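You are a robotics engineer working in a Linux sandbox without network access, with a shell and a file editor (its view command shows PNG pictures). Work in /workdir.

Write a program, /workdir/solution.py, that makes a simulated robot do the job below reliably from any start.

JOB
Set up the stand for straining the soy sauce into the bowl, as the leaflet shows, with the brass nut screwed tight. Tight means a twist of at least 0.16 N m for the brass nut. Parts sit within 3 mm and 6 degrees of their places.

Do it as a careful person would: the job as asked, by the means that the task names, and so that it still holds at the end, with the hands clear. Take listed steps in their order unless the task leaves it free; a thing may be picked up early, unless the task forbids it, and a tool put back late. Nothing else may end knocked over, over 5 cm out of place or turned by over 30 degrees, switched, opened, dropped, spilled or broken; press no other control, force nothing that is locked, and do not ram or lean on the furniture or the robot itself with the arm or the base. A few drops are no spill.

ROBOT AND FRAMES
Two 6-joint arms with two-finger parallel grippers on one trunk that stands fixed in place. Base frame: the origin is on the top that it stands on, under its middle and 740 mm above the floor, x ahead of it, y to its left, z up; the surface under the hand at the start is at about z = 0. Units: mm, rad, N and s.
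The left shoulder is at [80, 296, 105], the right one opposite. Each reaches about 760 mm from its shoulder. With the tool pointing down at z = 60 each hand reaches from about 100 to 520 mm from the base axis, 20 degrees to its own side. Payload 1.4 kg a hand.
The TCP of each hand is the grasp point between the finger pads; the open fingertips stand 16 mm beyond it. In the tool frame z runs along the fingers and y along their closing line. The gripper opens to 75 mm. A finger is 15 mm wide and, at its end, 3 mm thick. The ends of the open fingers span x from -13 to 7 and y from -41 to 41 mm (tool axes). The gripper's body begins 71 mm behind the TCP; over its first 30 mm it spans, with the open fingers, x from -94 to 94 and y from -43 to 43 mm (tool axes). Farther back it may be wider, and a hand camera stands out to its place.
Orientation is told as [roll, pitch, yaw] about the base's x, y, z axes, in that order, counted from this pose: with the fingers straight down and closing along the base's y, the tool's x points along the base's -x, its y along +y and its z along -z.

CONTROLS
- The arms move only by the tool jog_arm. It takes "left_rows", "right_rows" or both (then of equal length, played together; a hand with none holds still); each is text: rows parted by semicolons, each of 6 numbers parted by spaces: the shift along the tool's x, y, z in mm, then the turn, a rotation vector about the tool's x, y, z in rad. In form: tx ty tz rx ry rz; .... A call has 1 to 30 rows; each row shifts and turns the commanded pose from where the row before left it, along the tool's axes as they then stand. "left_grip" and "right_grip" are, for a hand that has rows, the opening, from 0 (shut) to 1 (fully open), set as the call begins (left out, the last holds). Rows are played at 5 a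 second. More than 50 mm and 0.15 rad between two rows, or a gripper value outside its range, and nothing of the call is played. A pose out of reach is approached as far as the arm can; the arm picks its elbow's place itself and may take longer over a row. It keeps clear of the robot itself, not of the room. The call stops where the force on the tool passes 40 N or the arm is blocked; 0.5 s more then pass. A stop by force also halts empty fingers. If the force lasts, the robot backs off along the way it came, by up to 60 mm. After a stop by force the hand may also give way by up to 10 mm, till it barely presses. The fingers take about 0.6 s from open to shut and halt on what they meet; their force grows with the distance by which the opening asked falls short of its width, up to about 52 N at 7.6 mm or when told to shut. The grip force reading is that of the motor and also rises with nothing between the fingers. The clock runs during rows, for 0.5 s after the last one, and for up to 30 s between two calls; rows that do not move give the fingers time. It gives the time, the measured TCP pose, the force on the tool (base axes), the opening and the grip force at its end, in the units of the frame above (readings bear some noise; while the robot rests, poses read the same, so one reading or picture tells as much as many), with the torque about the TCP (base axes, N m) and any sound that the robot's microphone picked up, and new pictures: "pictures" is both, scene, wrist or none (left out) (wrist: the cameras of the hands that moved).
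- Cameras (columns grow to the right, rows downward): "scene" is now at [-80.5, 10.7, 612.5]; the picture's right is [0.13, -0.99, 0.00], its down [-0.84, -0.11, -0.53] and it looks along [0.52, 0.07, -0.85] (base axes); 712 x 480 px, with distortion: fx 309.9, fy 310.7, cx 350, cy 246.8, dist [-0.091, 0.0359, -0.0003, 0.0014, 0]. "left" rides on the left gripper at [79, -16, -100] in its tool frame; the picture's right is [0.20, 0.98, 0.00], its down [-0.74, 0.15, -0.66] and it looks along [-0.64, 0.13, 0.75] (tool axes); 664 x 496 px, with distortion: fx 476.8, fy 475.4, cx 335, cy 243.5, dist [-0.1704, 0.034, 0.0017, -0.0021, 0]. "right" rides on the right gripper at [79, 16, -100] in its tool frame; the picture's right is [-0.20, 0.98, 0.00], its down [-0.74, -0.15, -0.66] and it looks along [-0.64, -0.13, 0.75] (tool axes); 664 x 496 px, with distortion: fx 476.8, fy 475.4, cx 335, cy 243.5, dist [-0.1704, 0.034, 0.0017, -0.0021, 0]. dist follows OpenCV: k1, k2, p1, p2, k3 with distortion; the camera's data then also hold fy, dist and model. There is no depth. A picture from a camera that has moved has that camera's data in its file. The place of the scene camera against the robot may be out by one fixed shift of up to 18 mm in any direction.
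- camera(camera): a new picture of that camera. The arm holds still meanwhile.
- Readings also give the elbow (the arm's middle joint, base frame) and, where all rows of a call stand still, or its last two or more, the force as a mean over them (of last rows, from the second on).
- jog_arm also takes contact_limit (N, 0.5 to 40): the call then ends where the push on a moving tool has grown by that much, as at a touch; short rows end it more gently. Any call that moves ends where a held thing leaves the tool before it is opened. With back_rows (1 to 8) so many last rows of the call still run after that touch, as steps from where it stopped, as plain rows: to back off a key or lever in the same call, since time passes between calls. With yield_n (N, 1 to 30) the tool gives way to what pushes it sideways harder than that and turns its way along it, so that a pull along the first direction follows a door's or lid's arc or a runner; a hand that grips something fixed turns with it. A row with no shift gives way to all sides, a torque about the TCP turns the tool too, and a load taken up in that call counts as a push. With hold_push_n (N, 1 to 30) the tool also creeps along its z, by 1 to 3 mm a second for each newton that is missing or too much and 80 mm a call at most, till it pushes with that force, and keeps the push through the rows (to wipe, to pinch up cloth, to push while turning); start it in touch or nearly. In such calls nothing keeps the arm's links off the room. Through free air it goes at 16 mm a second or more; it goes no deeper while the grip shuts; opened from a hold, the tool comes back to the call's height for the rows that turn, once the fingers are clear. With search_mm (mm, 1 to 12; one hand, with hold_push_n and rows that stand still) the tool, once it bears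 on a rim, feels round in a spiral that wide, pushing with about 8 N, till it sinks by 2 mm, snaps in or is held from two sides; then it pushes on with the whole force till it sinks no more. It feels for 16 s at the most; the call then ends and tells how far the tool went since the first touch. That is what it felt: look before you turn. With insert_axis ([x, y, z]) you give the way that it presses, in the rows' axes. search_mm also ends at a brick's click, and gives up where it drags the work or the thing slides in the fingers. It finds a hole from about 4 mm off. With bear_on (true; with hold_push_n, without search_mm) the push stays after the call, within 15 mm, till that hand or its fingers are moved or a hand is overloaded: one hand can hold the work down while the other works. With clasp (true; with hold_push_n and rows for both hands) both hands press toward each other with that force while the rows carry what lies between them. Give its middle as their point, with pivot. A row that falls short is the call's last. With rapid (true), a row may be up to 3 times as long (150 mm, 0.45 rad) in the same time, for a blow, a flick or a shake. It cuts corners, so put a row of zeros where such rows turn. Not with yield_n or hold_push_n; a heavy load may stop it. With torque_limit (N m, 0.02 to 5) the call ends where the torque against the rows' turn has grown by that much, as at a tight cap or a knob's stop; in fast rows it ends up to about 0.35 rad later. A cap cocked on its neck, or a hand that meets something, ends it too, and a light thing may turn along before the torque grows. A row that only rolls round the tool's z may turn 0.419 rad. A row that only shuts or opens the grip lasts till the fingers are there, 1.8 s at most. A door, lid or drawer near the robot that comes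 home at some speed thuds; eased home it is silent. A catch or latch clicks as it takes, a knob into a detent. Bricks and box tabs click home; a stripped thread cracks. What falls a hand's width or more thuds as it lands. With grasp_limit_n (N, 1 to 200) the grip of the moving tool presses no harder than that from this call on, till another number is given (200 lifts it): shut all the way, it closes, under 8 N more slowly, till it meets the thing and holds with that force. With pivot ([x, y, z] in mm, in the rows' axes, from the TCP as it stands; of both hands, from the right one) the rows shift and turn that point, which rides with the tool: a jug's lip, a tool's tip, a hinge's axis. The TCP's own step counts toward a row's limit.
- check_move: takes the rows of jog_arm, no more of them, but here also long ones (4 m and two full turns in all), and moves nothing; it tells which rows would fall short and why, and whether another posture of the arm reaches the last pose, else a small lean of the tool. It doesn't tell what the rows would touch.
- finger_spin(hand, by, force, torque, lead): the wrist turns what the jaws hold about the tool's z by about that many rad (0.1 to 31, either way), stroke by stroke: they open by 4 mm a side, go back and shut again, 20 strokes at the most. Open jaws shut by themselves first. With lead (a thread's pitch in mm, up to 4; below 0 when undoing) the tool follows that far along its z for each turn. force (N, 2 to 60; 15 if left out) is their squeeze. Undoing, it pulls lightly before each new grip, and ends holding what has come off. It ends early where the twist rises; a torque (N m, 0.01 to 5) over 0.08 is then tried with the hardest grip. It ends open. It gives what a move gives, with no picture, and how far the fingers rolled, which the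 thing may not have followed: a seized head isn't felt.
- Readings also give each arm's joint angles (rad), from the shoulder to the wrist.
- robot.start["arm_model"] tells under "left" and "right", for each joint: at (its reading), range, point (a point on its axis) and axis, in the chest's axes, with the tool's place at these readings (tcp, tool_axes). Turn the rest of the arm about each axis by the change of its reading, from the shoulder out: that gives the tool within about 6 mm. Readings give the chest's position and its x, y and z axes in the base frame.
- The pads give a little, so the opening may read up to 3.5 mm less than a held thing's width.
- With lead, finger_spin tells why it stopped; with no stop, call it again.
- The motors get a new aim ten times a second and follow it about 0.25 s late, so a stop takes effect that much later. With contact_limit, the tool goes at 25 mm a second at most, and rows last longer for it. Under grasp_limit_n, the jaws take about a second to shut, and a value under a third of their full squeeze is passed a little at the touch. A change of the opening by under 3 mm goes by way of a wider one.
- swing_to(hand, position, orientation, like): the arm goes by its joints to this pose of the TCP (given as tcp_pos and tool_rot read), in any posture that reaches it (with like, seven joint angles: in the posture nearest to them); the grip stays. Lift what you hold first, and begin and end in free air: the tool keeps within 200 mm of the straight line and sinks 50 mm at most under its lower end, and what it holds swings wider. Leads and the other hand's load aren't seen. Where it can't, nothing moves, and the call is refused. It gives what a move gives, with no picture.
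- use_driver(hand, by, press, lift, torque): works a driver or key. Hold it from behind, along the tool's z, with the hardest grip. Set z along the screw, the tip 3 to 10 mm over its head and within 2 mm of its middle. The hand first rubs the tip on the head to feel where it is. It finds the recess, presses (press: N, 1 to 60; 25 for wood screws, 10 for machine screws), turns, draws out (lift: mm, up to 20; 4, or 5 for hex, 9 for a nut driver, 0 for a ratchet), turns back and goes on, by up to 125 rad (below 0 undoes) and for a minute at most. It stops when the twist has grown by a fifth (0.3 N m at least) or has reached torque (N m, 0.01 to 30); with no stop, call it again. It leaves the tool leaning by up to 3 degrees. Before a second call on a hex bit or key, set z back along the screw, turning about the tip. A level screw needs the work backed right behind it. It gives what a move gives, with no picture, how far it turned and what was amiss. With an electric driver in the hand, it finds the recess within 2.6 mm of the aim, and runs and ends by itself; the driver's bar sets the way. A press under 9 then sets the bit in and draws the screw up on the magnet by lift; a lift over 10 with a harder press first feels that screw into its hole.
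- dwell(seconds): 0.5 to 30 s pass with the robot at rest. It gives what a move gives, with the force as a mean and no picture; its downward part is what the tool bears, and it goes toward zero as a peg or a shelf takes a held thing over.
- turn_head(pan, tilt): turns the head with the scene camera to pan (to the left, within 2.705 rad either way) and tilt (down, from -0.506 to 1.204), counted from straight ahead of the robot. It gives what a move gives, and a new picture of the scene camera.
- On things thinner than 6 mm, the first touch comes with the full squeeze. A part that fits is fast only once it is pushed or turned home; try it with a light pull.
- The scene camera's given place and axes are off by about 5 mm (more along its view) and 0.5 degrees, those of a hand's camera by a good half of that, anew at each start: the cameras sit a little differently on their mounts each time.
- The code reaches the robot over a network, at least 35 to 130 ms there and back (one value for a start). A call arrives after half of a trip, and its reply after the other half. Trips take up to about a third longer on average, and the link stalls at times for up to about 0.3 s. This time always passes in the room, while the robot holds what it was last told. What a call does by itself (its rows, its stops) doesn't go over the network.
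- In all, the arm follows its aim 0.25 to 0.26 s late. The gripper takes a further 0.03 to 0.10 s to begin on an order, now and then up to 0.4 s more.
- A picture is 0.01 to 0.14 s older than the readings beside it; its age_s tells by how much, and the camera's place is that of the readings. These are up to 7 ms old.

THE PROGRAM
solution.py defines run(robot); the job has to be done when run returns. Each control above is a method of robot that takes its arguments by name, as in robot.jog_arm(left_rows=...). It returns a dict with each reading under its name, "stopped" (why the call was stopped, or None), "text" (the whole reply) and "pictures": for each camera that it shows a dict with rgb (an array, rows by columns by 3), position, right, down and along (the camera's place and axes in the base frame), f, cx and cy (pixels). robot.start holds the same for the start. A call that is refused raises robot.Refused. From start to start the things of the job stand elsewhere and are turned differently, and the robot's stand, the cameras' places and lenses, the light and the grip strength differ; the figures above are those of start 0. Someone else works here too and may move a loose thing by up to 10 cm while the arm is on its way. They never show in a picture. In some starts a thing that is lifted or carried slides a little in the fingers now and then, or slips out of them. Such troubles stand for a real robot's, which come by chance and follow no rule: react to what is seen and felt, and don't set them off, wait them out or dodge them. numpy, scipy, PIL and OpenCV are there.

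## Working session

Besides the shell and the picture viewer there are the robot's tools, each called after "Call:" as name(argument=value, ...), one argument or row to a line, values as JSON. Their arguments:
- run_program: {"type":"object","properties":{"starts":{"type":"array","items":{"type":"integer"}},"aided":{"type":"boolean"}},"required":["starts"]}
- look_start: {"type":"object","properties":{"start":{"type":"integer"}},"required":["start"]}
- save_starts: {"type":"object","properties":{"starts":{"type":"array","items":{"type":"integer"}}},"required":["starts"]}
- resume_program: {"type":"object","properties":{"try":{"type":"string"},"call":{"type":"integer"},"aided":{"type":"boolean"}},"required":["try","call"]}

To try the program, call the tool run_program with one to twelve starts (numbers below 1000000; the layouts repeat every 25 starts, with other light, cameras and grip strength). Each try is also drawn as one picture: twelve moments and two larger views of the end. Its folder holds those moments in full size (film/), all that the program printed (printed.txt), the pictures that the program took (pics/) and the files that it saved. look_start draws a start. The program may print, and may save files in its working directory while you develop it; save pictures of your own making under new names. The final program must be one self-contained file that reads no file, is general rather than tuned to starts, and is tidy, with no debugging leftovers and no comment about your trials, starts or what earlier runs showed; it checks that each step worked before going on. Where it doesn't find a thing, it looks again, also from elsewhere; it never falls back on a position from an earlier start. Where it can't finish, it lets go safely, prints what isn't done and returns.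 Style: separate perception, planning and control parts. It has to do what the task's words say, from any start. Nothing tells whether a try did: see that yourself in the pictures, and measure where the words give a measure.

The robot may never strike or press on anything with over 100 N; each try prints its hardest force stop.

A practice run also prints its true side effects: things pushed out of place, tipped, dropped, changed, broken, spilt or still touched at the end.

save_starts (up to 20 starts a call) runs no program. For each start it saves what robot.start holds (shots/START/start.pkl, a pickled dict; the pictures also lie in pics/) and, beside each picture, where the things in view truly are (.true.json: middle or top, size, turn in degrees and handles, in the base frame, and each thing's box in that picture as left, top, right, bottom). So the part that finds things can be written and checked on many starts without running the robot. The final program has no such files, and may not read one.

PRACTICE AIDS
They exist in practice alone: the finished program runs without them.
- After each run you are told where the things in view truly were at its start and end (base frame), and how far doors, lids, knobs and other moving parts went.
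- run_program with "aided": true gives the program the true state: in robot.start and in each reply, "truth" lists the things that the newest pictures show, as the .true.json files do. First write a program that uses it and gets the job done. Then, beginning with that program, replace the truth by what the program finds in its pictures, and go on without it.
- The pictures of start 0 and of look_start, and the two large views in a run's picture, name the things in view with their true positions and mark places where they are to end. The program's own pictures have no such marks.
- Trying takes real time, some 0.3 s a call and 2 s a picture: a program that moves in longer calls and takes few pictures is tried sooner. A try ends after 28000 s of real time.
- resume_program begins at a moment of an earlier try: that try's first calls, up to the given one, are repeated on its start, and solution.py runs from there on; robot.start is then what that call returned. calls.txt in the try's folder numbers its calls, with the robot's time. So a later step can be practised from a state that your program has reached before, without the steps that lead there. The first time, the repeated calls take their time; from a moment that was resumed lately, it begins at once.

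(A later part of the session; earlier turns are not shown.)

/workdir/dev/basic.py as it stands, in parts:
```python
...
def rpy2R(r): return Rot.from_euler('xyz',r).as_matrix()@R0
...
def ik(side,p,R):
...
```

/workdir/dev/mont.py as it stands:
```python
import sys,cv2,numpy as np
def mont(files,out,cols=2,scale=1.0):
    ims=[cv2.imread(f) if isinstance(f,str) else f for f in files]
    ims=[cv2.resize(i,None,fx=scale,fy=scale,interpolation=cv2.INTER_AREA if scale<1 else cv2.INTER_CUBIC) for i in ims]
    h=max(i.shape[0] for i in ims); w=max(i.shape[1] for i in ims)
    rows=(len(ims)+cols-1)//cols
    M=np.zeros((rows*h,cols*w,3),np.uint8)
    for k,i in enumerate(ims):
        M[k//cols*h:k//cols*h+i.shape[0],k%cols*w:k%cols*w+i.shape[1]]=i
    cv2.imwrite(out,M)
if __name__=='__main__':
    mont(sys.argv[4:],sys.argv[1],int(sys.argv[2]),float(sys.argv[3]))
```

View /workdir/start0/pics/000_scene.png

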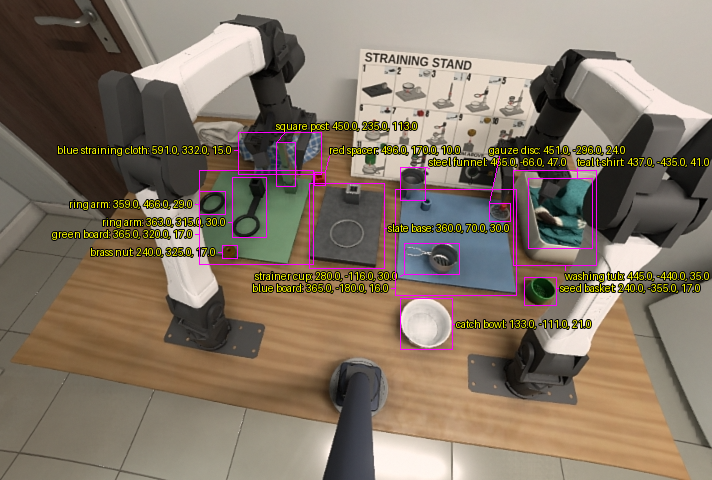

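```bash
cd /workdir && ls view runs/008_start0 runs/008_start0/pics | head -120; python3 - <<'E'
import json
d=json.load(open('shots/0/pics/000_scene.true.json'))
for t in d['things']: print(t)
print([k for k in d])
E
which gcc cc g++ clang tcc; python3 -c "import numba" ; pip list 2>/dev/null | head -40; nproc; free -g
```

```text
runs/008_start0:
calls.txt
film
film.png
log.pkl
pics
printed.txt
solution.py

runs/008_start0/pics:
000_left.json
000_left.png
000_right.json
000_right.png
000_scene.json
000_scene.png
007_scene.json
007_scene.png
008_scene.json
008_scene.png
009_scene.json
009_scene.png
010_scene.json
010_scene.png
011_scene.json
011_scene.png
012_left.json
012_left.png
014_left.json
014_left.png
018_left.json
018_left.png
019_left.json
019_left.png
021_left.json
021_left.png
024_left.json
024_left.png
025_left.json
025_left.png
027_left.json
027_left.png
028_left.json
028_left.png
031_left.json
031_left.png
033_left.json
033_left.png
034_left.json
034_left.png
037_left.json
037_left.png
040_left.json
040_left.png
041_left.json
041_left.png
044_left.json
044_left.png
046_left.json
046_left.png
049_left.json
049_left.png
052_left.json
052_left.png
055_left.json
055_left.png
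057_left.json
057_left.png
059_left.json
059_left.png
060_left.json
060_left.png
061_left.json
061_left.png
064_left.json
064_left.png
065_left.json
065_left.png
067_left.json
067_left.png
068_left.json
068_left.png
069_left.json
069_left.png
072_left.json
072_left.png
077_right.json
077_right.png
080_right.json
080_right.png
081_right.json
081_right.png
084_right.json
084_right.png
086_right.json
086_right.png
089_right.json
089_right.png
091_right.json
091_right.png
094_right.json
094_right.png
095_right.json
095_right.png
098_right.json
098_right.png
100_right.json
100_right.png
101_right.json
101_right.png
104_right.json
104_right.png
106_right.json
106_right.png
109_right.json
109_right.png
111_right.json
111_right.png
114_right.json
114_right.png
{'name': 'catch bowl', 'centre': [133.0, -111.0, 21.0], 'size': [96.0, 95.0, 42.0], 'yaw': -105.0, 'tilt': 0, 'foot_top_z': [0.0, 42.0], 'box': [400, 298, 452, 349]}
{'name': 'square post', 'centre': [450.0, 235.0, 113.0], 'size': [22.0, 22.0, 210.0], 'yaw': -90.0, 'tilt': 0, 'foot_top_z': [8.0, 218.0], 'box': [276, 142, 295, 186]}
{'name': 'ring arm', 'centre': [359.0, 466.0, 29.0], 'size': [66.0, 151.0, 44.0], 'yaw': 22.0, 'tilt': 5, 'foot_top_z': [0.0, 58.0], 'box': [199, 191, 225, 214]}
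{'name': 'steel funnel', 'centre': [465.0, -66.0, 47.0], 'size': [58.0, 58.0, 78.0], 'yaw': 143.0, 'tilt': 0, 'foot_top_z': [8.0, 86.0], 'box': [400, 167, 425, 200]}
{'name': 'gauze disc', 'centre': [451.0, -296.0, 24.0], 'size': [50.0, 50.0, 31.0], 'yaw': 18.0, 'tilt': 0, 'foot_top_z': [8.0, 39.0], 'box': [489, 203, 510, 221]}
{'name': 'red spacer', 'centre': [496.0, 170.0, 10.0], 'size': [24.0, 24.0, 20.0], 'yaw': -70.0, 'tilt': 0, 'foot_top_z': [0.0, 20.0], 'box': [314, 172, 325, 185]}
{'name': 'ring arm', 'centre': [363.0, 315.0, 30.0], 'size': [66.0, 151.0, 44.0], 'yaw': -90.0, 'tilt': 0, 'foot_top_z': [8.0, 52.0], 'box': [232, 177, 266, 237]}
{'name': 'strainer cup', 'centre': [280.0, -116.0, 30.0], 'size': [115.0, 58.0, 45.0], 'yaw': 90.0, 'tilt': 0, 'foot_top_z': [8.0, 53.0], 'box': [404, 243, 459, 274]}
{'name': 'seed basket', 'centre': [240.0, -355.0, 17.0], 'size': [50.0, 50.0, 34.0], 'yaw': -18.0, 'tilt': 0, 'foot_top_z': [0.0, 34.0], 'box': [524, 277, 556, 305]}
{'name': 'brass nut', 'centre': [240.0, 325.0, 17.0], 'size': [30.0, 30.0, 17.0], 'yaw': 39.0, 'tilt': 0, 'foot_top_z': [8.0, 25.0], 'box': [222, 245, 237, 258]}
{'name': 'teal t-shirt', 'centre': [437.0, -435.0, 41.0], 'corners': [[346.0, -431.0, 11.0], [364.0, -531.0, 21.0], [551.0, -416.0, 10.0], [519.0, -353.0, 19.0]], 'top_z': 133.0, 'box': [528, 178, 592, 248]}
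{'name': 'blue board', 'centre': [365.0, -180.0, 16.0], 'size': [260.0, 260.0, 32.0], 'yaw': -90.0, 'tilt': 0, 'foot_top_z': [0.0, 32.0], 'box': [395, 189, 516, 295]}
{'name': 'green board', 'centre': [365.0, 320.0, 17.0], 'size': [260.0, 260.0, 34.0], 'yaw': -90.0, 'tilt': 0, 'foot_top_z': [0.0, 34.0], 'box': [199, 170, 313, 264]}
{'name': 'washing tub', 'centre': [445.0, -440.0, 35.0], 'size': [240.0, 190.0, 70.0], 'yaw': 0.0, 'tilt': 0, 'foot_top_z': [0.0, 70.0], 'box': [513, 170, 596, 265]}
{'name': 'slate base', 'centre': [360.0, 70.0, 30.0], 'size': [150.0, 210.0, 59.0], 'yaw': -90.0, 'tilt': 0, 'foot_top_z': [0.0, 59.0], 'box': [309, 183, 384, 268]}
{'name': 'blue straining cloth', 'centre': [591.0, 332.0, 15.0], 'corners': [[500.0, 358.0, 1.0], [595.0, 197.0, 7.0], [679.0, 207.0, 14.0], [647.0, 407.0, 5.0]], 'top_z': 56.0, 'box': [238, 132, 321, 174]}
['time_s', 'things']
2
               total        used        free      shared  buff/cache   available
Mem:               3           0           3           0           0           3
Swap:              0           0           0which: no gcc in (/usr/local/sbin:/usr/local/bin:/usr/sbin:/usr/bin:/sbin:/bin)
which: no cc in (/usr/local/sbin:/usr/local/bin:/usr/sbin:/usr/bin:/sbin:/bin)
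which: no g++ in (/usr/local/sbin:/usr/local/bin:/usr/sbin:/usr/bin:/sbin:/bin)
which: no clang in (/usr/local/sbin:/usr/local/bin:/usr/sbin:/usr/bin:/sbin:/bin)
which: no tcc in (/usr/local/sbin:/usr/local/bin:/usr/sbin:/usr/bin:/sbin:/bin)
Traceback (most recent call last):
  File "<string>", line 1, in <module>
    import numba
ModuleNotFoundError: No module named 'numba'
```

```bash
cd /workdir && python3 dev/mont.py view/m1.png 3 0.8 runs/008_start0/pics/{012_left,019_left,028_left,037_left,046_left,057_left,080_right,091_right,104_right}.png; python3 dev/mont.py view/m2.png 3 0.8 shots/{1,3,5,7,9,12,16,21,24}/pics/000_scene.png; ls shots/1/pics
```

```text
000_left.json
000_left.png
000_left.true.json
000_right.json
000_right.png
000_right.true.json
000_scene.json
000_scene.png
000_scene.true.json
```

View /workdir/view/m1.png

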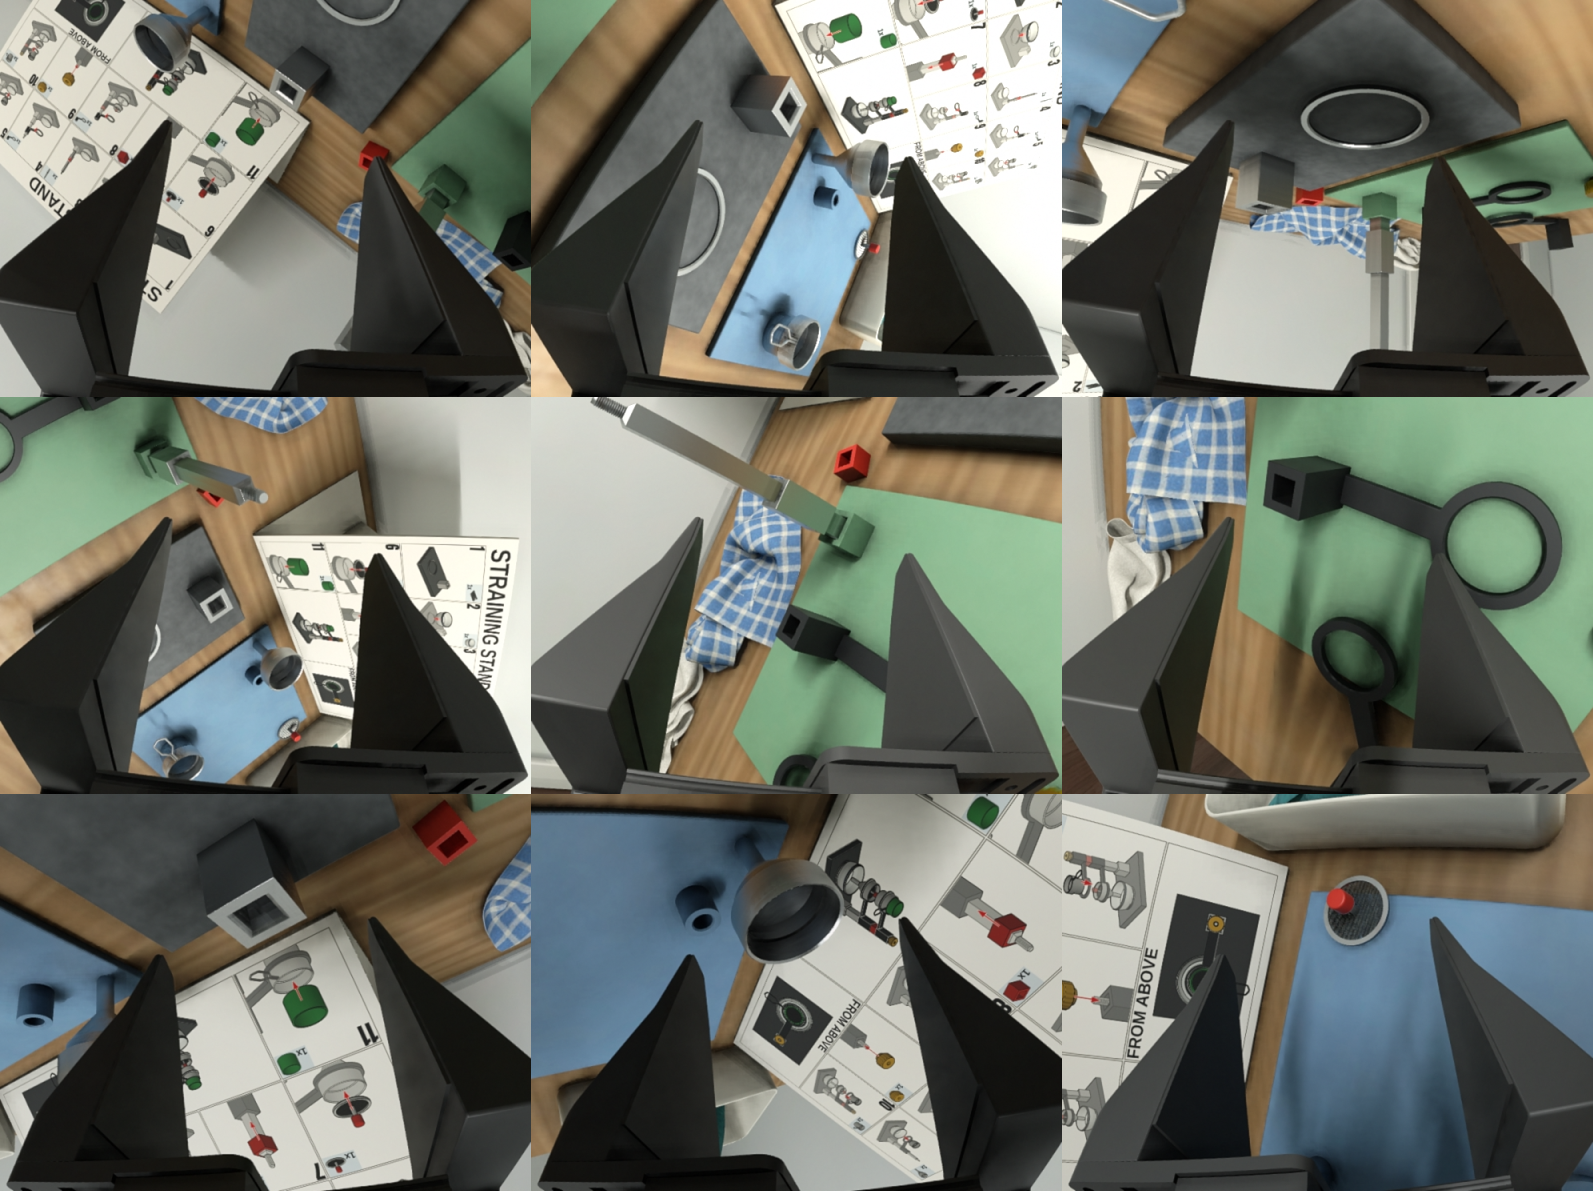

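View /workdir/view/m2.png

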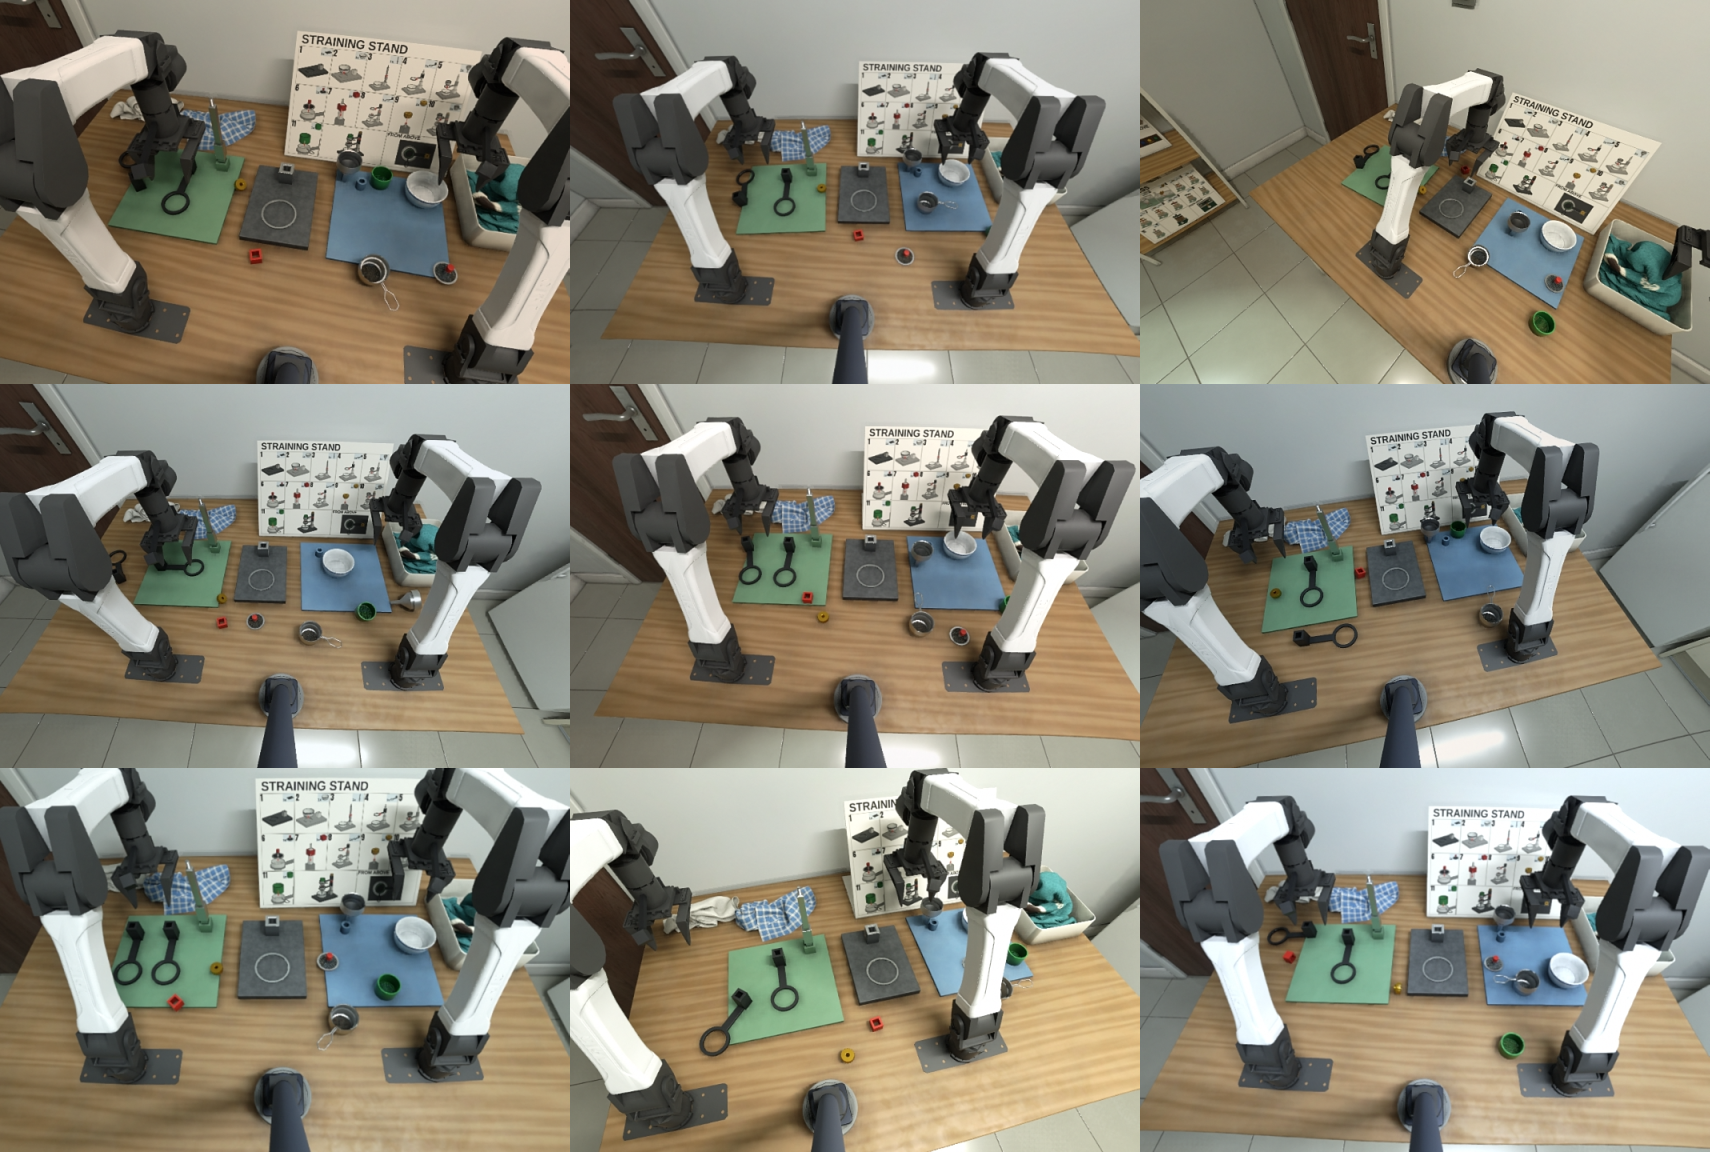

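```bash
cd /workdir && python3 - <<'E'
import json,pickle,glob,numpy as np
for s in range(25):
    if s==17: continue
    st=pickle.load(open(f'shots/{s}/start.pkl','rb'))
    th={}
    for f in glob.glob(f'shots/{s}/pics/*.true.json'):
        for t in json.load(open(f))['things']: th.setdefault(t['name'],t)
    print(s,'L',st['left_tcp_pos'],st['left_tool_rot'],'R',st['right_tcp_pos'],st['right_tool_rot'],'post',th.get('square post',{}).get('centre'),'base',th.get('slate base',{}).get('centre'),st['head pan, tilt'],st['pictures']['scene']['position'], st['pictures']['scene']['f'])
print(st.keys()); print(st['pictures']['scene'].keys())
E
cat runs/010_start0/calls.txt | tail -5; tail -3 runs/008_start0/calls.txt; ls -la --time-style=full-iso runs/008_start0 runs/010_start0
```

```text
0 L [388.0, 221.3, 147.7] [-0.012, -0.009, -0.004] R [398.1, -294.5, 124.9] [0.01, 0.009, -0.005] post [450.0, 235.0, 113.0] base [360.0, 70.0, 30.0] [0.134, 1.014] [-80.5  10.7 612.5] 309.9
1 L [305.9, 294.5, 127.0] [-0.014, 0.002, 0.004] R [398.6, -296.0, 124.1] [0.01, 0.011, 0.018] post [450.0, 235.0, 113.0] base [360.0, 70.0, 30.0] [0.166, 0.922] [-73.7  14.4 620.4] 401.4
2 L [305.9, 294.4, 145.5] [-0.012, 0.005, 0.003] R [398.1, -293.9, 124.7] [0.012, 0.011, -0.005] post [434.0, 246.0, 113.0] base [360.0, 70.0, 30.0] [0.098, 0.958] [-75.8   8.3 617.1] 364.1
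3 L [397.3, 293.7, 118.0] [-0.01, 0.004, 0.003] R [398.2, -293.6, 125.2] [0.014, 0.009, -0.005] post [441.0, 139.0, 113.0] base None [0.03, 0.965] [-76.    2.5 616.5] 293.9
4 L [397.7, 294.2, 106.2] [-0.01, 0.002, 0.005] R [398.0, -295.0, 124.7] [0.011, 0.01, -0.005] post [450.0, 135.0, 113.0] base None [0.026, 1.018] [-80.1   2.1 612.2] 339.7
5 L [397.1, 293.9, 131.7] [-0.014, 0.005, 0.005] R [396.7, -294.6, 126.1] [0.011, 0.007, -0.002] post [420.0, 459.0, 113.0] base [360.0, 270.0, 30.0] [0.665, 0.874] [-88.5  56.  624.6] 299.8
6 L [396.9, 294.9, 116.6] [-0.012, 0.003, 0.003] R [397.7, -294.8, 124.8] [0.01, 0.013, -0.007] post [450.0, 35.0, 113.0] base [360.0, -130.0, 30.0] [-0.147, 1.026] [-81.7 -11.5 611.5] 377.3
7 L [305.3, 294.6, 127.4] [-0.01, 0.003, 0.003] R [398.3, -295.5, 125.4] [0.011, 0.005, 0.005] post [450.0, 235.0, 113.0] base [360.0, 70.0, 30.0] [0.038, 0.979] [-77.1   3.1 615.3] 299.8
8 L [398.2, 294.0, 117.8] [-0.01, 0.0, 0.004] R [398.8, -294.3, 124.8] [0.014, 0.007, -0.007] post [450.0, -15.0, 113.0] base [360.0, -180.0, 30.0] [-0.368, 1.042] [-87.3 -28.1 610.3] 361.8
9 L [397.7, 294.4, 116.6] [-0.012, 0.004, 0.005] R [398.0, -294.2, 124.6] [0.014, 0.01, -0.007] post [450.0, 135.0, 113.0] base None [0.04, 0.99] [-77.9   3.3 614.5] 315.6
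10 L [397.5, 294.2, 117.2] [-0.01, 0.007, 0.005] R [397.5, -294.0, 125.1] [0.011, 0.01, -0.002] post [415.0, 156.0, 113.0] base None [0.002, 0.808] [-6.480e+01  2.000e-01  6.306e+02] 317.1
11 L [397.9, 293.9, 116.6] [-0.012, 0.002, 0.004] R [397.7, -294.3, 124.5] [0.014, 0.013, -0.003] post [437.0, -15.0, 113.0] base [360.0, -180.0, 30.0] [-0.208, 0.993] [-79.8 -16.8 614.2] 348.6
12 L [396.3, 293.6, 123.0] [-0.012, 0.004, 0.004] R [397.0, -294.0, 125.2] [0.013, 0.012, -0.005] post [450.0, 135.0, 113.0] base [360.0, -30.0, 30.0] [-0.201, 0.984] [-79.1 -16.4 615. ] 312.2
13 L [397.2, 294.7, 122.9] [-0.011, 0.007, 0.004] R [395.8, -294.6, 127.7] [0.012, 0.016, -0.004] post [444.0, 148.0, 113.0] base None [0.134, 0.967] [-76.9  11.3 616.4] 301.5
14 L [396.9, 294.1, 108.7] [-0.01, 0.007, 0.005] R [158.3, -538.7, 125.0] [0.005, 0.016, -0.01] post [450.0, -65.0, 113.0] base None [-0.363, 0.955] [-80.6 -30.1 617.4] 382.9
15 L [186.0, 623.2, 115.0] [0.009, -0.005, 0.014] R [397.9, -295.0, 125.0] [0.009, 0.009, -0.007] post [450.0, 435.0, 113.0] base [360.0, 270.0, 30.0] [0.447, 0.977] [-85.1  35.9 615.4] 364.7
16 L [397.6, 294.2, 108.8] [-0.013, 0.007, 0.006] R [398.1, -294.4, 125.3] [0.012, 0.01, -0.003] post [400.0, 185.0, 113.0] base None [-0.005, 1.021] [-8.04e+01 -4.00e-01  6.12e+02] 383.1
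18 L [397.5, 294.2, 124.2] [-0.012, 0.005, 0.007] R [397.6, -294.1, 125.0] [0.014, 0.012, -0.007] post [450.0, 135.0, 113.0] base [360.0, -30.0, 30.0] [-0.124, 0.773] [-63.5 -12.  633.9] 301.5
19 L [397.8, 294.6, 117.1] [-0.012, 0.002, 0.006] R [158.4, -538.6, 124.3] [0.007, 0.014, -0.007] post [450.0, -65.0, 113.0] base None [-0.356, 1.005] [-84.2 -28.1 613.2] 313.2
20 L [305.6, 294.5, 112.5] [-0.014, 0.0, 0.003] R [397.5, -294.5, 125.0] [0.012, 0.01, -0.003] post [447.0, 257.0, 113.0] base [360.0, 70.0, 30.0] [0.155, 0.867] [-69.8  14.1 625.1] 374.9
21 L [397.1, 293.7, 117.3] [-0.012, 0.007, 0.002] R [397.7, -293.8, 124.5] [0.012, 0.01, -0.005] post [389.0, -17.0, 113.0] base [310.0, -180.0, 30.0] [-0.225, 0.974] [-78.7 -18.6 615.8] 355.5
22 L [305.3, 294.6, 117.8] [-0.012, 0.004, 0.005] R [397.0, -293.9, 125.2] [0.014, 0.012, -0.007] post [450.0, 235.0, 113.0] base [360.0, 70.0, 30.0] [0.183, 0.951] [-76.3  15.5 617.7] 383.9
23 L [398.4, 293.5, 117.1] [-0.014, 0.002, 0.003] R [399.1, -294.3, 125.0] [0.012, 0.005, -0.004] post [450.0, 135.0, 113.0] base None [0.044, 0.969] [-76.3   3.6 616.2] 386.8
24 L [398.6, 294.3, 119.8] [-0.012, 0.0, 0.005] R [397.8, -294.1, 126.1] [0.009, 0.005, -0.005] post [445.0, 136.0, 113.0] base None [0.019, 0.953] [-75.    1.7 617.5] 346.3
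dict_keys(['stopped', 'text', 't', 'left_tcp_pos', 'left_tool_rot', 'left_force', 'left_moment', 'left_gripper_width', 'left_gripper_force', 'left_joint angles', 'left_elbow', 'right_tcp_pos', 'right_tool_rot', 'right_force', 'right_moment', 'right_gripper_width', 'right_gripper_force', 'right_joint angles', 'right_elbow', 'chest position', 'chest axes', 'head pan, tilt', 'pictures', 'arm_model'])
dict_keys(['position', 'right', 'down', 'along', 'f', 'cx', 'cy', 'fy', 'dist', 'model', 'age_s', 'rgb'])
102 117.4 s jog_arm
103 119.3 s jog_arm
104 120.5 s jog_arm
105 122.5 s jog_arm
106 123.7 s jog_arm
101 367.6 s jog_arm
102 369.8 s jog_arm
103 372.6 s jog_arm
runs/008_start0:
total 64728
drwxr-xr-x  4 agent agent     4096 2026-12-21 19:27:22.414352255 +0000 .
drwxr-xr-x 10 agent agent     4096 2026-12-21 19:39:25.310145806 +0000 ..
-rw-r--r--  1 agent agent     1927 1970-01-01 00:00:00.000000000 +0000 calls.txt
drwxr-xr-x  2 agent agent     4096 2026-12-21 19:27:22.354352253 +0000 film
-rw-r--r--  1 agent agent  1467010 1970-01-01 00:00:00.000000000 +0000 film.png
-rw-r--r--  1 agent agent 64767975 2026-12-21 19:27:06.366351702 +0000 log.pkl
drwxr-xr-x  2 agent agent     4096 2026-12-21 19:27:06.176746391 +0000 pics
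-rw-r--r--  1 agent agent    11442 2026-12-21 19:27:06.242351698 +0000 printed.txt
-rw-r--r--  1 agent agent     7467 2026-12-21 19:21:51.160683987 +0000 solution.py

runs/010_start0:
total 17140
drwxr-xr-x  4 agent agent     4096 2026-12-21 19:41:32.799477039 +0000 .
drwxr-xr-x 10 agent agent     4096 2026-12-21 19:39:25.310145806 +0000 ..
-rw-r--r--  1 agent agent     1913 1970-01-01 00:00:00.000000000 +0000 calls.txt
drwxr-xr-x  2 agent agent     4096 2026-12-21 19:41:32.763477038 +0000 film
-rw-r--r--  1 agent agent  1481669 1970-01-01 00:00:00.000000000 +0000 film.png
-rw-r--r--  1 agent agent 16037204 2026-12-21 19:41:18.203825078 +0000 log.pkl
drwxr-xr-x  2 agent agent     4096 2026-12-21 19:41:18.082985092 +0000 pics
-rw-r--r--  1 agent agent        0 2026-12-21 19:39:26.432441815 +0000 printed.txt
-rw-r--r--  1 agent agent     6144 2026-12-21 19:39:25.321399286 +0000 solution.py
```

```bash
cd /workdir/dev && python3 - <<'E'
from basic import *
L=pickle.load(open('../runs/010_start0/log.pkl','rb'))
for e in L:
    if 'step' in e:
        qc=ik('right',*e['cmd']); r=e['rep']; q=ik('right',np.array(r['right_tcp_pos']),rpy2R(r['right_tool_rot']))
        print(e['step'],r['t'],np.round(1000*(q-qc)).astype(int),np.round(1000*q).astype(int),r['right_force'])
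print(L[-1]['rep']['text'])
E
```

```text
4 32.6 [ -7 -23  27 -22   4 -11] [ 633  327 1043 1058  -16   20] [-6.2, -5.2, -6.2]
4 33.4 [-10 -21  25 -20   1 -11] [ 634  333 1037 1065  -14   25] [-5.3, -5.8, -7.2]
4 34.2 [ -4 -24  28 -23  -6  -8] [ 644  334 1036 1065  -17   32] [-5.0, -5.3, -5.1]
4 35.0 [ -7 -19  19 -18  -6  -9] [ 645  342 1023 1075  -14   35] [-5.5, -5.8, -6.6]
4 35.8 [ -8 -14  10 -11 -10 -11] [ 648  351 1010 1085  -13   37] [-6.3, -6.3, -6.4]
4 36.5 [ -8 -14   8 -10 -10 -11] [ 652  355 1004 1091   -9   40] [-5.9, -5.4, -7.2]
4 37.3 [ -6 -17  12 -12 -11 -11] [ 658  356 1004 1093   -6   45] [-5.3, -4.7, -5.7]
4 38.0 [ -6 -23  20 -18 -11 -11] [ 662  354 1008 1091   -3   48] [-3.0, -4.1, -3.6]
4 38.8 [ -8 -26  22 -22 -10 -14] [ 664  355 1007 1091    3   50] [-2.0, -3.4, -2.8]
4 39.5 [ -6 -17  18 -15 -13  -9] [ 670  368  999 1102    4   59] [-6.1, -6.1, -5.1]
4 40.3 [ -7 -17  12 -12 -10 -11] [ 673  372  988 1109   11   61] [-4.7, -5.8, -6.5]
4 41.0 [ -8 -21  15 -13  -8 -11] [ 676  372  987 1111   16   65] [-4.5, -5.0, -4.8]
-4 41.8 [ -5 -17  11  -9  -1  -8] [ 675  372  987 1111   19   64] [-4.5, -3.4, -4.4]
-4 42.6 [ -1 -14   8  -7   1  -4] [ 675  371  988 1110   18   64] [-4.1, -4.7, -5.9]
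-4 43.3 [ 2 -9  0 -1  3  0] [ 674  372  984 1111   16   64] [-5.7, -5.6, -6.1]
-4 44.2 [ 3 -6 -4  2  7  4] [ 671  372  984 1111   15   64] [0.8, 1.5, 2.1]
-4 45.0 [ 6 -2 -7  6 11  7] [ 670  371  985 1110   16   63] [-0.8, -0.4, -1.5]
-4 45.7 [ 10   4 -16  13   8  11] [ 670  373  980 1114    9   63] [-1.2, 0.9, -0.7]
-4 46.5 [ 10   9 -20  17   8  10] [ 666  374  980 1114    5   58] [3.4, 2.4, 4.0]
-4 47.3 [  8  12 -22  20  10  12] [ 660  373  982 1113    2   56] [3.4, 2.9, 5.2]
-4 48.0 [ 7 15 -9 18 10 14] [ 656  372  999 1107   -2   53] [4.2, 4.4, 4.1]
-4 48.8 [  4  21 -17  22  13  12] [ 648  375  995 1106   -2   47] [4.4, 4.2, 4.3]
-4 49.6 [  6  22 -10  16  12  14] [ 646  371 1006 1097   -7   46] [6.0, 3.9, 5.1]
-4 50.5 [  8  27 -15  21   8  13] [ 644  372 1005 1097  -15   41] [2.1, 2.6, 0.4]
-4 51.3 [  8  24 -10  18   7  14] [ 641  366 1014 1090  -21   37] [6.1, 5.1, 5.4]
-4 52.0 [ 6 24 -9 16  9 12] [ 634  361 1019 1085  -22   31] [3.8, 3.6, 3.0]
-4 52.8 [  8  29 -16  22  11  15] [ 632  362 1017 1086  -24   30] [3.9, 3.2, 2.8]
-4 53.5 [  7  22 -12  18  12  16] [ 627  352 1024 1078  -27   27] [5.8, 5.2, 5.0]
-4 54.5 [  7  27 -17  22   9  14] [ 623  353 1023 1079  -35   22] [4.6, 4.6, 3.8]
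-4 55.3 [  8  30 -21  25  11  13] [ 620  351 1023 1078  -36   16] [5.6, 4.6, 5.4]
-4 56.0 [  6  23 -13  20  10  13] [ 614  340 1035 1069  -41   13] [4.6, 4.2, 4.8]
-4 56.8 [  7  28 -18  23  10  13] [ 611  341 1034 1067  -46    9] [2.7, 2.9, 0.7]
-4 57.5 [  8  26 -16  21   8  13] [ 608  335 1040 1061  -51    5] [6.3, 4.5, 4.6]
-4 58.3 [  6  29 -17  19  10  14] [ 602  334 1043 1056  -53    1] [3.7, 3.9, 3.8]
8 59.1 [-1 20 -8 11  3  6] [ 604  333 1044 1055  -52    1] [5.7, 4.6, 5.0]
8 59.8 [-4 13 -1  4 -5 -2] [ 609  334 1043 1057  -53    2] [4.9, 3.2, 4.4]
8 60.6 [ -8   6   6  -2 -10  -9] [ 612  335 1042 1058  -49    3] [-2.2, -3.4, -4.1]
8 61.4 [ -7  -3  14 -11 -12 -16] [ 621  335 1042 1058  -43    4] [-4.3, -3.4, -6.1]
8 62.1 [ -7 -11  18 -17 -14 -15] [ 630  335 1038 1060  -37   13] [-4.8, -5.1, -5.6]
8 62.9 [ -7 -18  22 -19  -9 -13] [ 637  335 1034 1066  -24   23] [-5.2, -4.9, -6.9]
-2 63.8 [ -4 -19  21 -17  -5  -8] [ 638  333 1035 1065  -22   26] [-6.7, -5.5, -6.8]
-2 64.6 [ -3 -15  11  -7  -2  -6] [ 637  334 1027 1074  -22   25] [-6.2, -4.8, -6.2]
-2 65.4 [ -1 -13   9  -5  -2  -5] [ 637  334 1027 1074  -23   25] [-3.7, -2.9, -3.7]
-2 66.1 [  0 -12   8  -3   1  -3] [ 636  333 1028 1073  -23   24] [-4.3, -3.2, -4.7]
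-2 66.9 [ 2 -9  4  0  1  0] [ 636  334 1026 1074  -24   26] [1.2, 1.3, 1.9]
-2 67.7 [ 1 -7  2  2  4  2] [ 633  334 1026 1074  -24   25] [0.6, -0.4, 1.6]
-2 68.4 [ 2 -5  1  3  6  3] [ 632  334 1027 1074  -23   25] [-1.0, -1.1, -0.7]
-2 69.2 [ 5 -3 -2  6  4  4] [ 634  335 1026 1075  -28   24] [1.7, 2.2, 3.0]
-2 69.9 [ 6 -1 -2  7  5  7] [ 632  334 1028 1073  -28   24] [0.0, 1.0, -0.2]
-2 70.7 [ 8  1 -5  9  8  8] [ 632  334 1027 1073  -28   24] [-0.4, 1.0, 0.5]
-2 71.5 [ 9  3 -6 11 10 10] [ 631  334 1028 1073  -27   23] [-0.3, 0.8, -0.2]
-2 72.2 [ 8  3 -6 11 12 10] [ 628  333 1030 1072  -27   22] [3.9, 2.3, 5.1]
-2 73.0 [ 10   9 -14  18   9  14] [ 628  337 1024 1077  -32   24] [1.9, 2.6, 1.8]
-2 73.7 [  6   9 -12  18  14  13] [ 622  334 1028 1075  -30   21] [2.0, 3.2, 2.4]
-2 74.5 [ 9 10  1 11  6 16] [ 623  333 1043 1066  -39   22] [3.8, 4.1, 4.2]
-2 75.2 [10 12 -2 14  7 17] [ 623  333 1042 1067  -41   21] [2.7, 2.9, 3.6]
-2 76.0 [ 5 15 -4 15 12 14] [ 615  334 1042 1066  -37   15] [3.1, 2.6, 2.0]
-2 76.8 [ 7 16 -6 13 12 12] [ 615  333 1042 1062  -40   11] [5.5, 5.2, 5.8]
-2 77.5 [  6  19 -10  15  14  12] [ 612  335 1040 1062  -39   10] [4.2, 3.9, 4.6]
-2 78.3 [  9  21 -12  18   6  13] [ 613  334 1040 1062  -50    9] [5.1, 3.6, 5.6]
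-2 79.1 [  8  23 -13  19   7  13] [ 610  334 1041 1061  -50    6] [5.1, 4.2, 4.8]
-2 80.0 [ 9 19 -1 11  8 14] [ 609  329 1055 1051  -52    6] [6.1, 4.8, 5.6]
20 80.8 [-5  2 14 -6 -9 -4] [ 615  331 1050 1055  -48    8] [-1.1, -0.6, -3.3]
20 81.5 [ -5 -18  19 -17 -16 -11] [ 635  332 1035 1064  -36   20] [-5.8, -4.2, -5.6]
-20 82.3 [ 9  2 -1  5  6 11] [ 629  331 1035 1065  -33   23] [-1.3, 0.8, -0.3]
-20 83.0 [  7  22 -24  27  13  16] [ 607  332 1032 1068  -46    8] [4.4, 4.2, 4.8]
-20 83.8 [  7  24 -11  23  14  20] [ 588  313 1065 1043  -65   -9] [5.1, 4.6, 5.4]
20 84.6 [ -6   1  11  -5 -11  -1] [ 594  310 1067 1036  -70   -9] [-2.6, -3.1, -4.9]
20 85.3 [ -4 -19  25 -21 -15 -12] [ 616  310 1061 1040  -54    0] [-6.6, -4.2, -5.9]
20 86.1 [ -4 -19  22 -22 -20 -11] [ 636  330 1038 1059  -39   21] [-5.0, -5.1, -6.9]
0 87.2 [ -4 -19  22 -16 -14  -7] [ 636  330 1038 1065  -33   24] [-4.6, -5.7, -5.8]
0 88.4 [ -4 -18  21 -15 -14  -7] [ 636  331 1037 1065  -33   25] [-5.2, -4.5, -6.8]
0 89.5 [ -3 -17  19 -14 -14  -7] [ 637  332 1035 1066  -33   25] [-5.5, -5.0, -6.1]
t: 123.7
left_tcp_pos: [285.8, 83.6, 256.9]
left_tool_rot: [0.283, -0.937, -1.834]
left_force: [0.2, 0.2, 0.2]
left_mean force: [-0.6, 1.1, 0.46]
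left_moment: [0.08, 0.09, 0.03]
left_gripper_width: 0.0
left_gripper_force: 40.4
left_joint angles: [0.469, -0.265, 0.0, 1.73, 1.028, 0.794, -0.946]
left_elbow: [16.0, 321.4, 361.7]
right_tcp_pos: [298.3, -90.8, 179.9]
right_tool_rot: [-0.297, -0.016, 1.555]
right_force: [-0.4, -4.0, -3.4]
right_mean force: [-1.61, -3.96, -2.89]
right_moment: [0.05, -0.01, -0.01]
right_gripper_width: 0.0
right_gripper_force: 40.5
right_joint angles: [0.923, 0.127, 0.0, 1.503, 1.321, 1.799, -0.653]
right_elbow: [89.3, -257.2, 366.7]
left joints allow a turn about the tool's z of: [1.047, -3.142]
chest position: [0.1, 0.0, 104.9]
chest axes: [[1.0, 0.0, 0.0], [0.0, 1.0, 0.0], [0.0, 0.0, 1.0]]
head pan, tilt: [0.134, 1.014]
```

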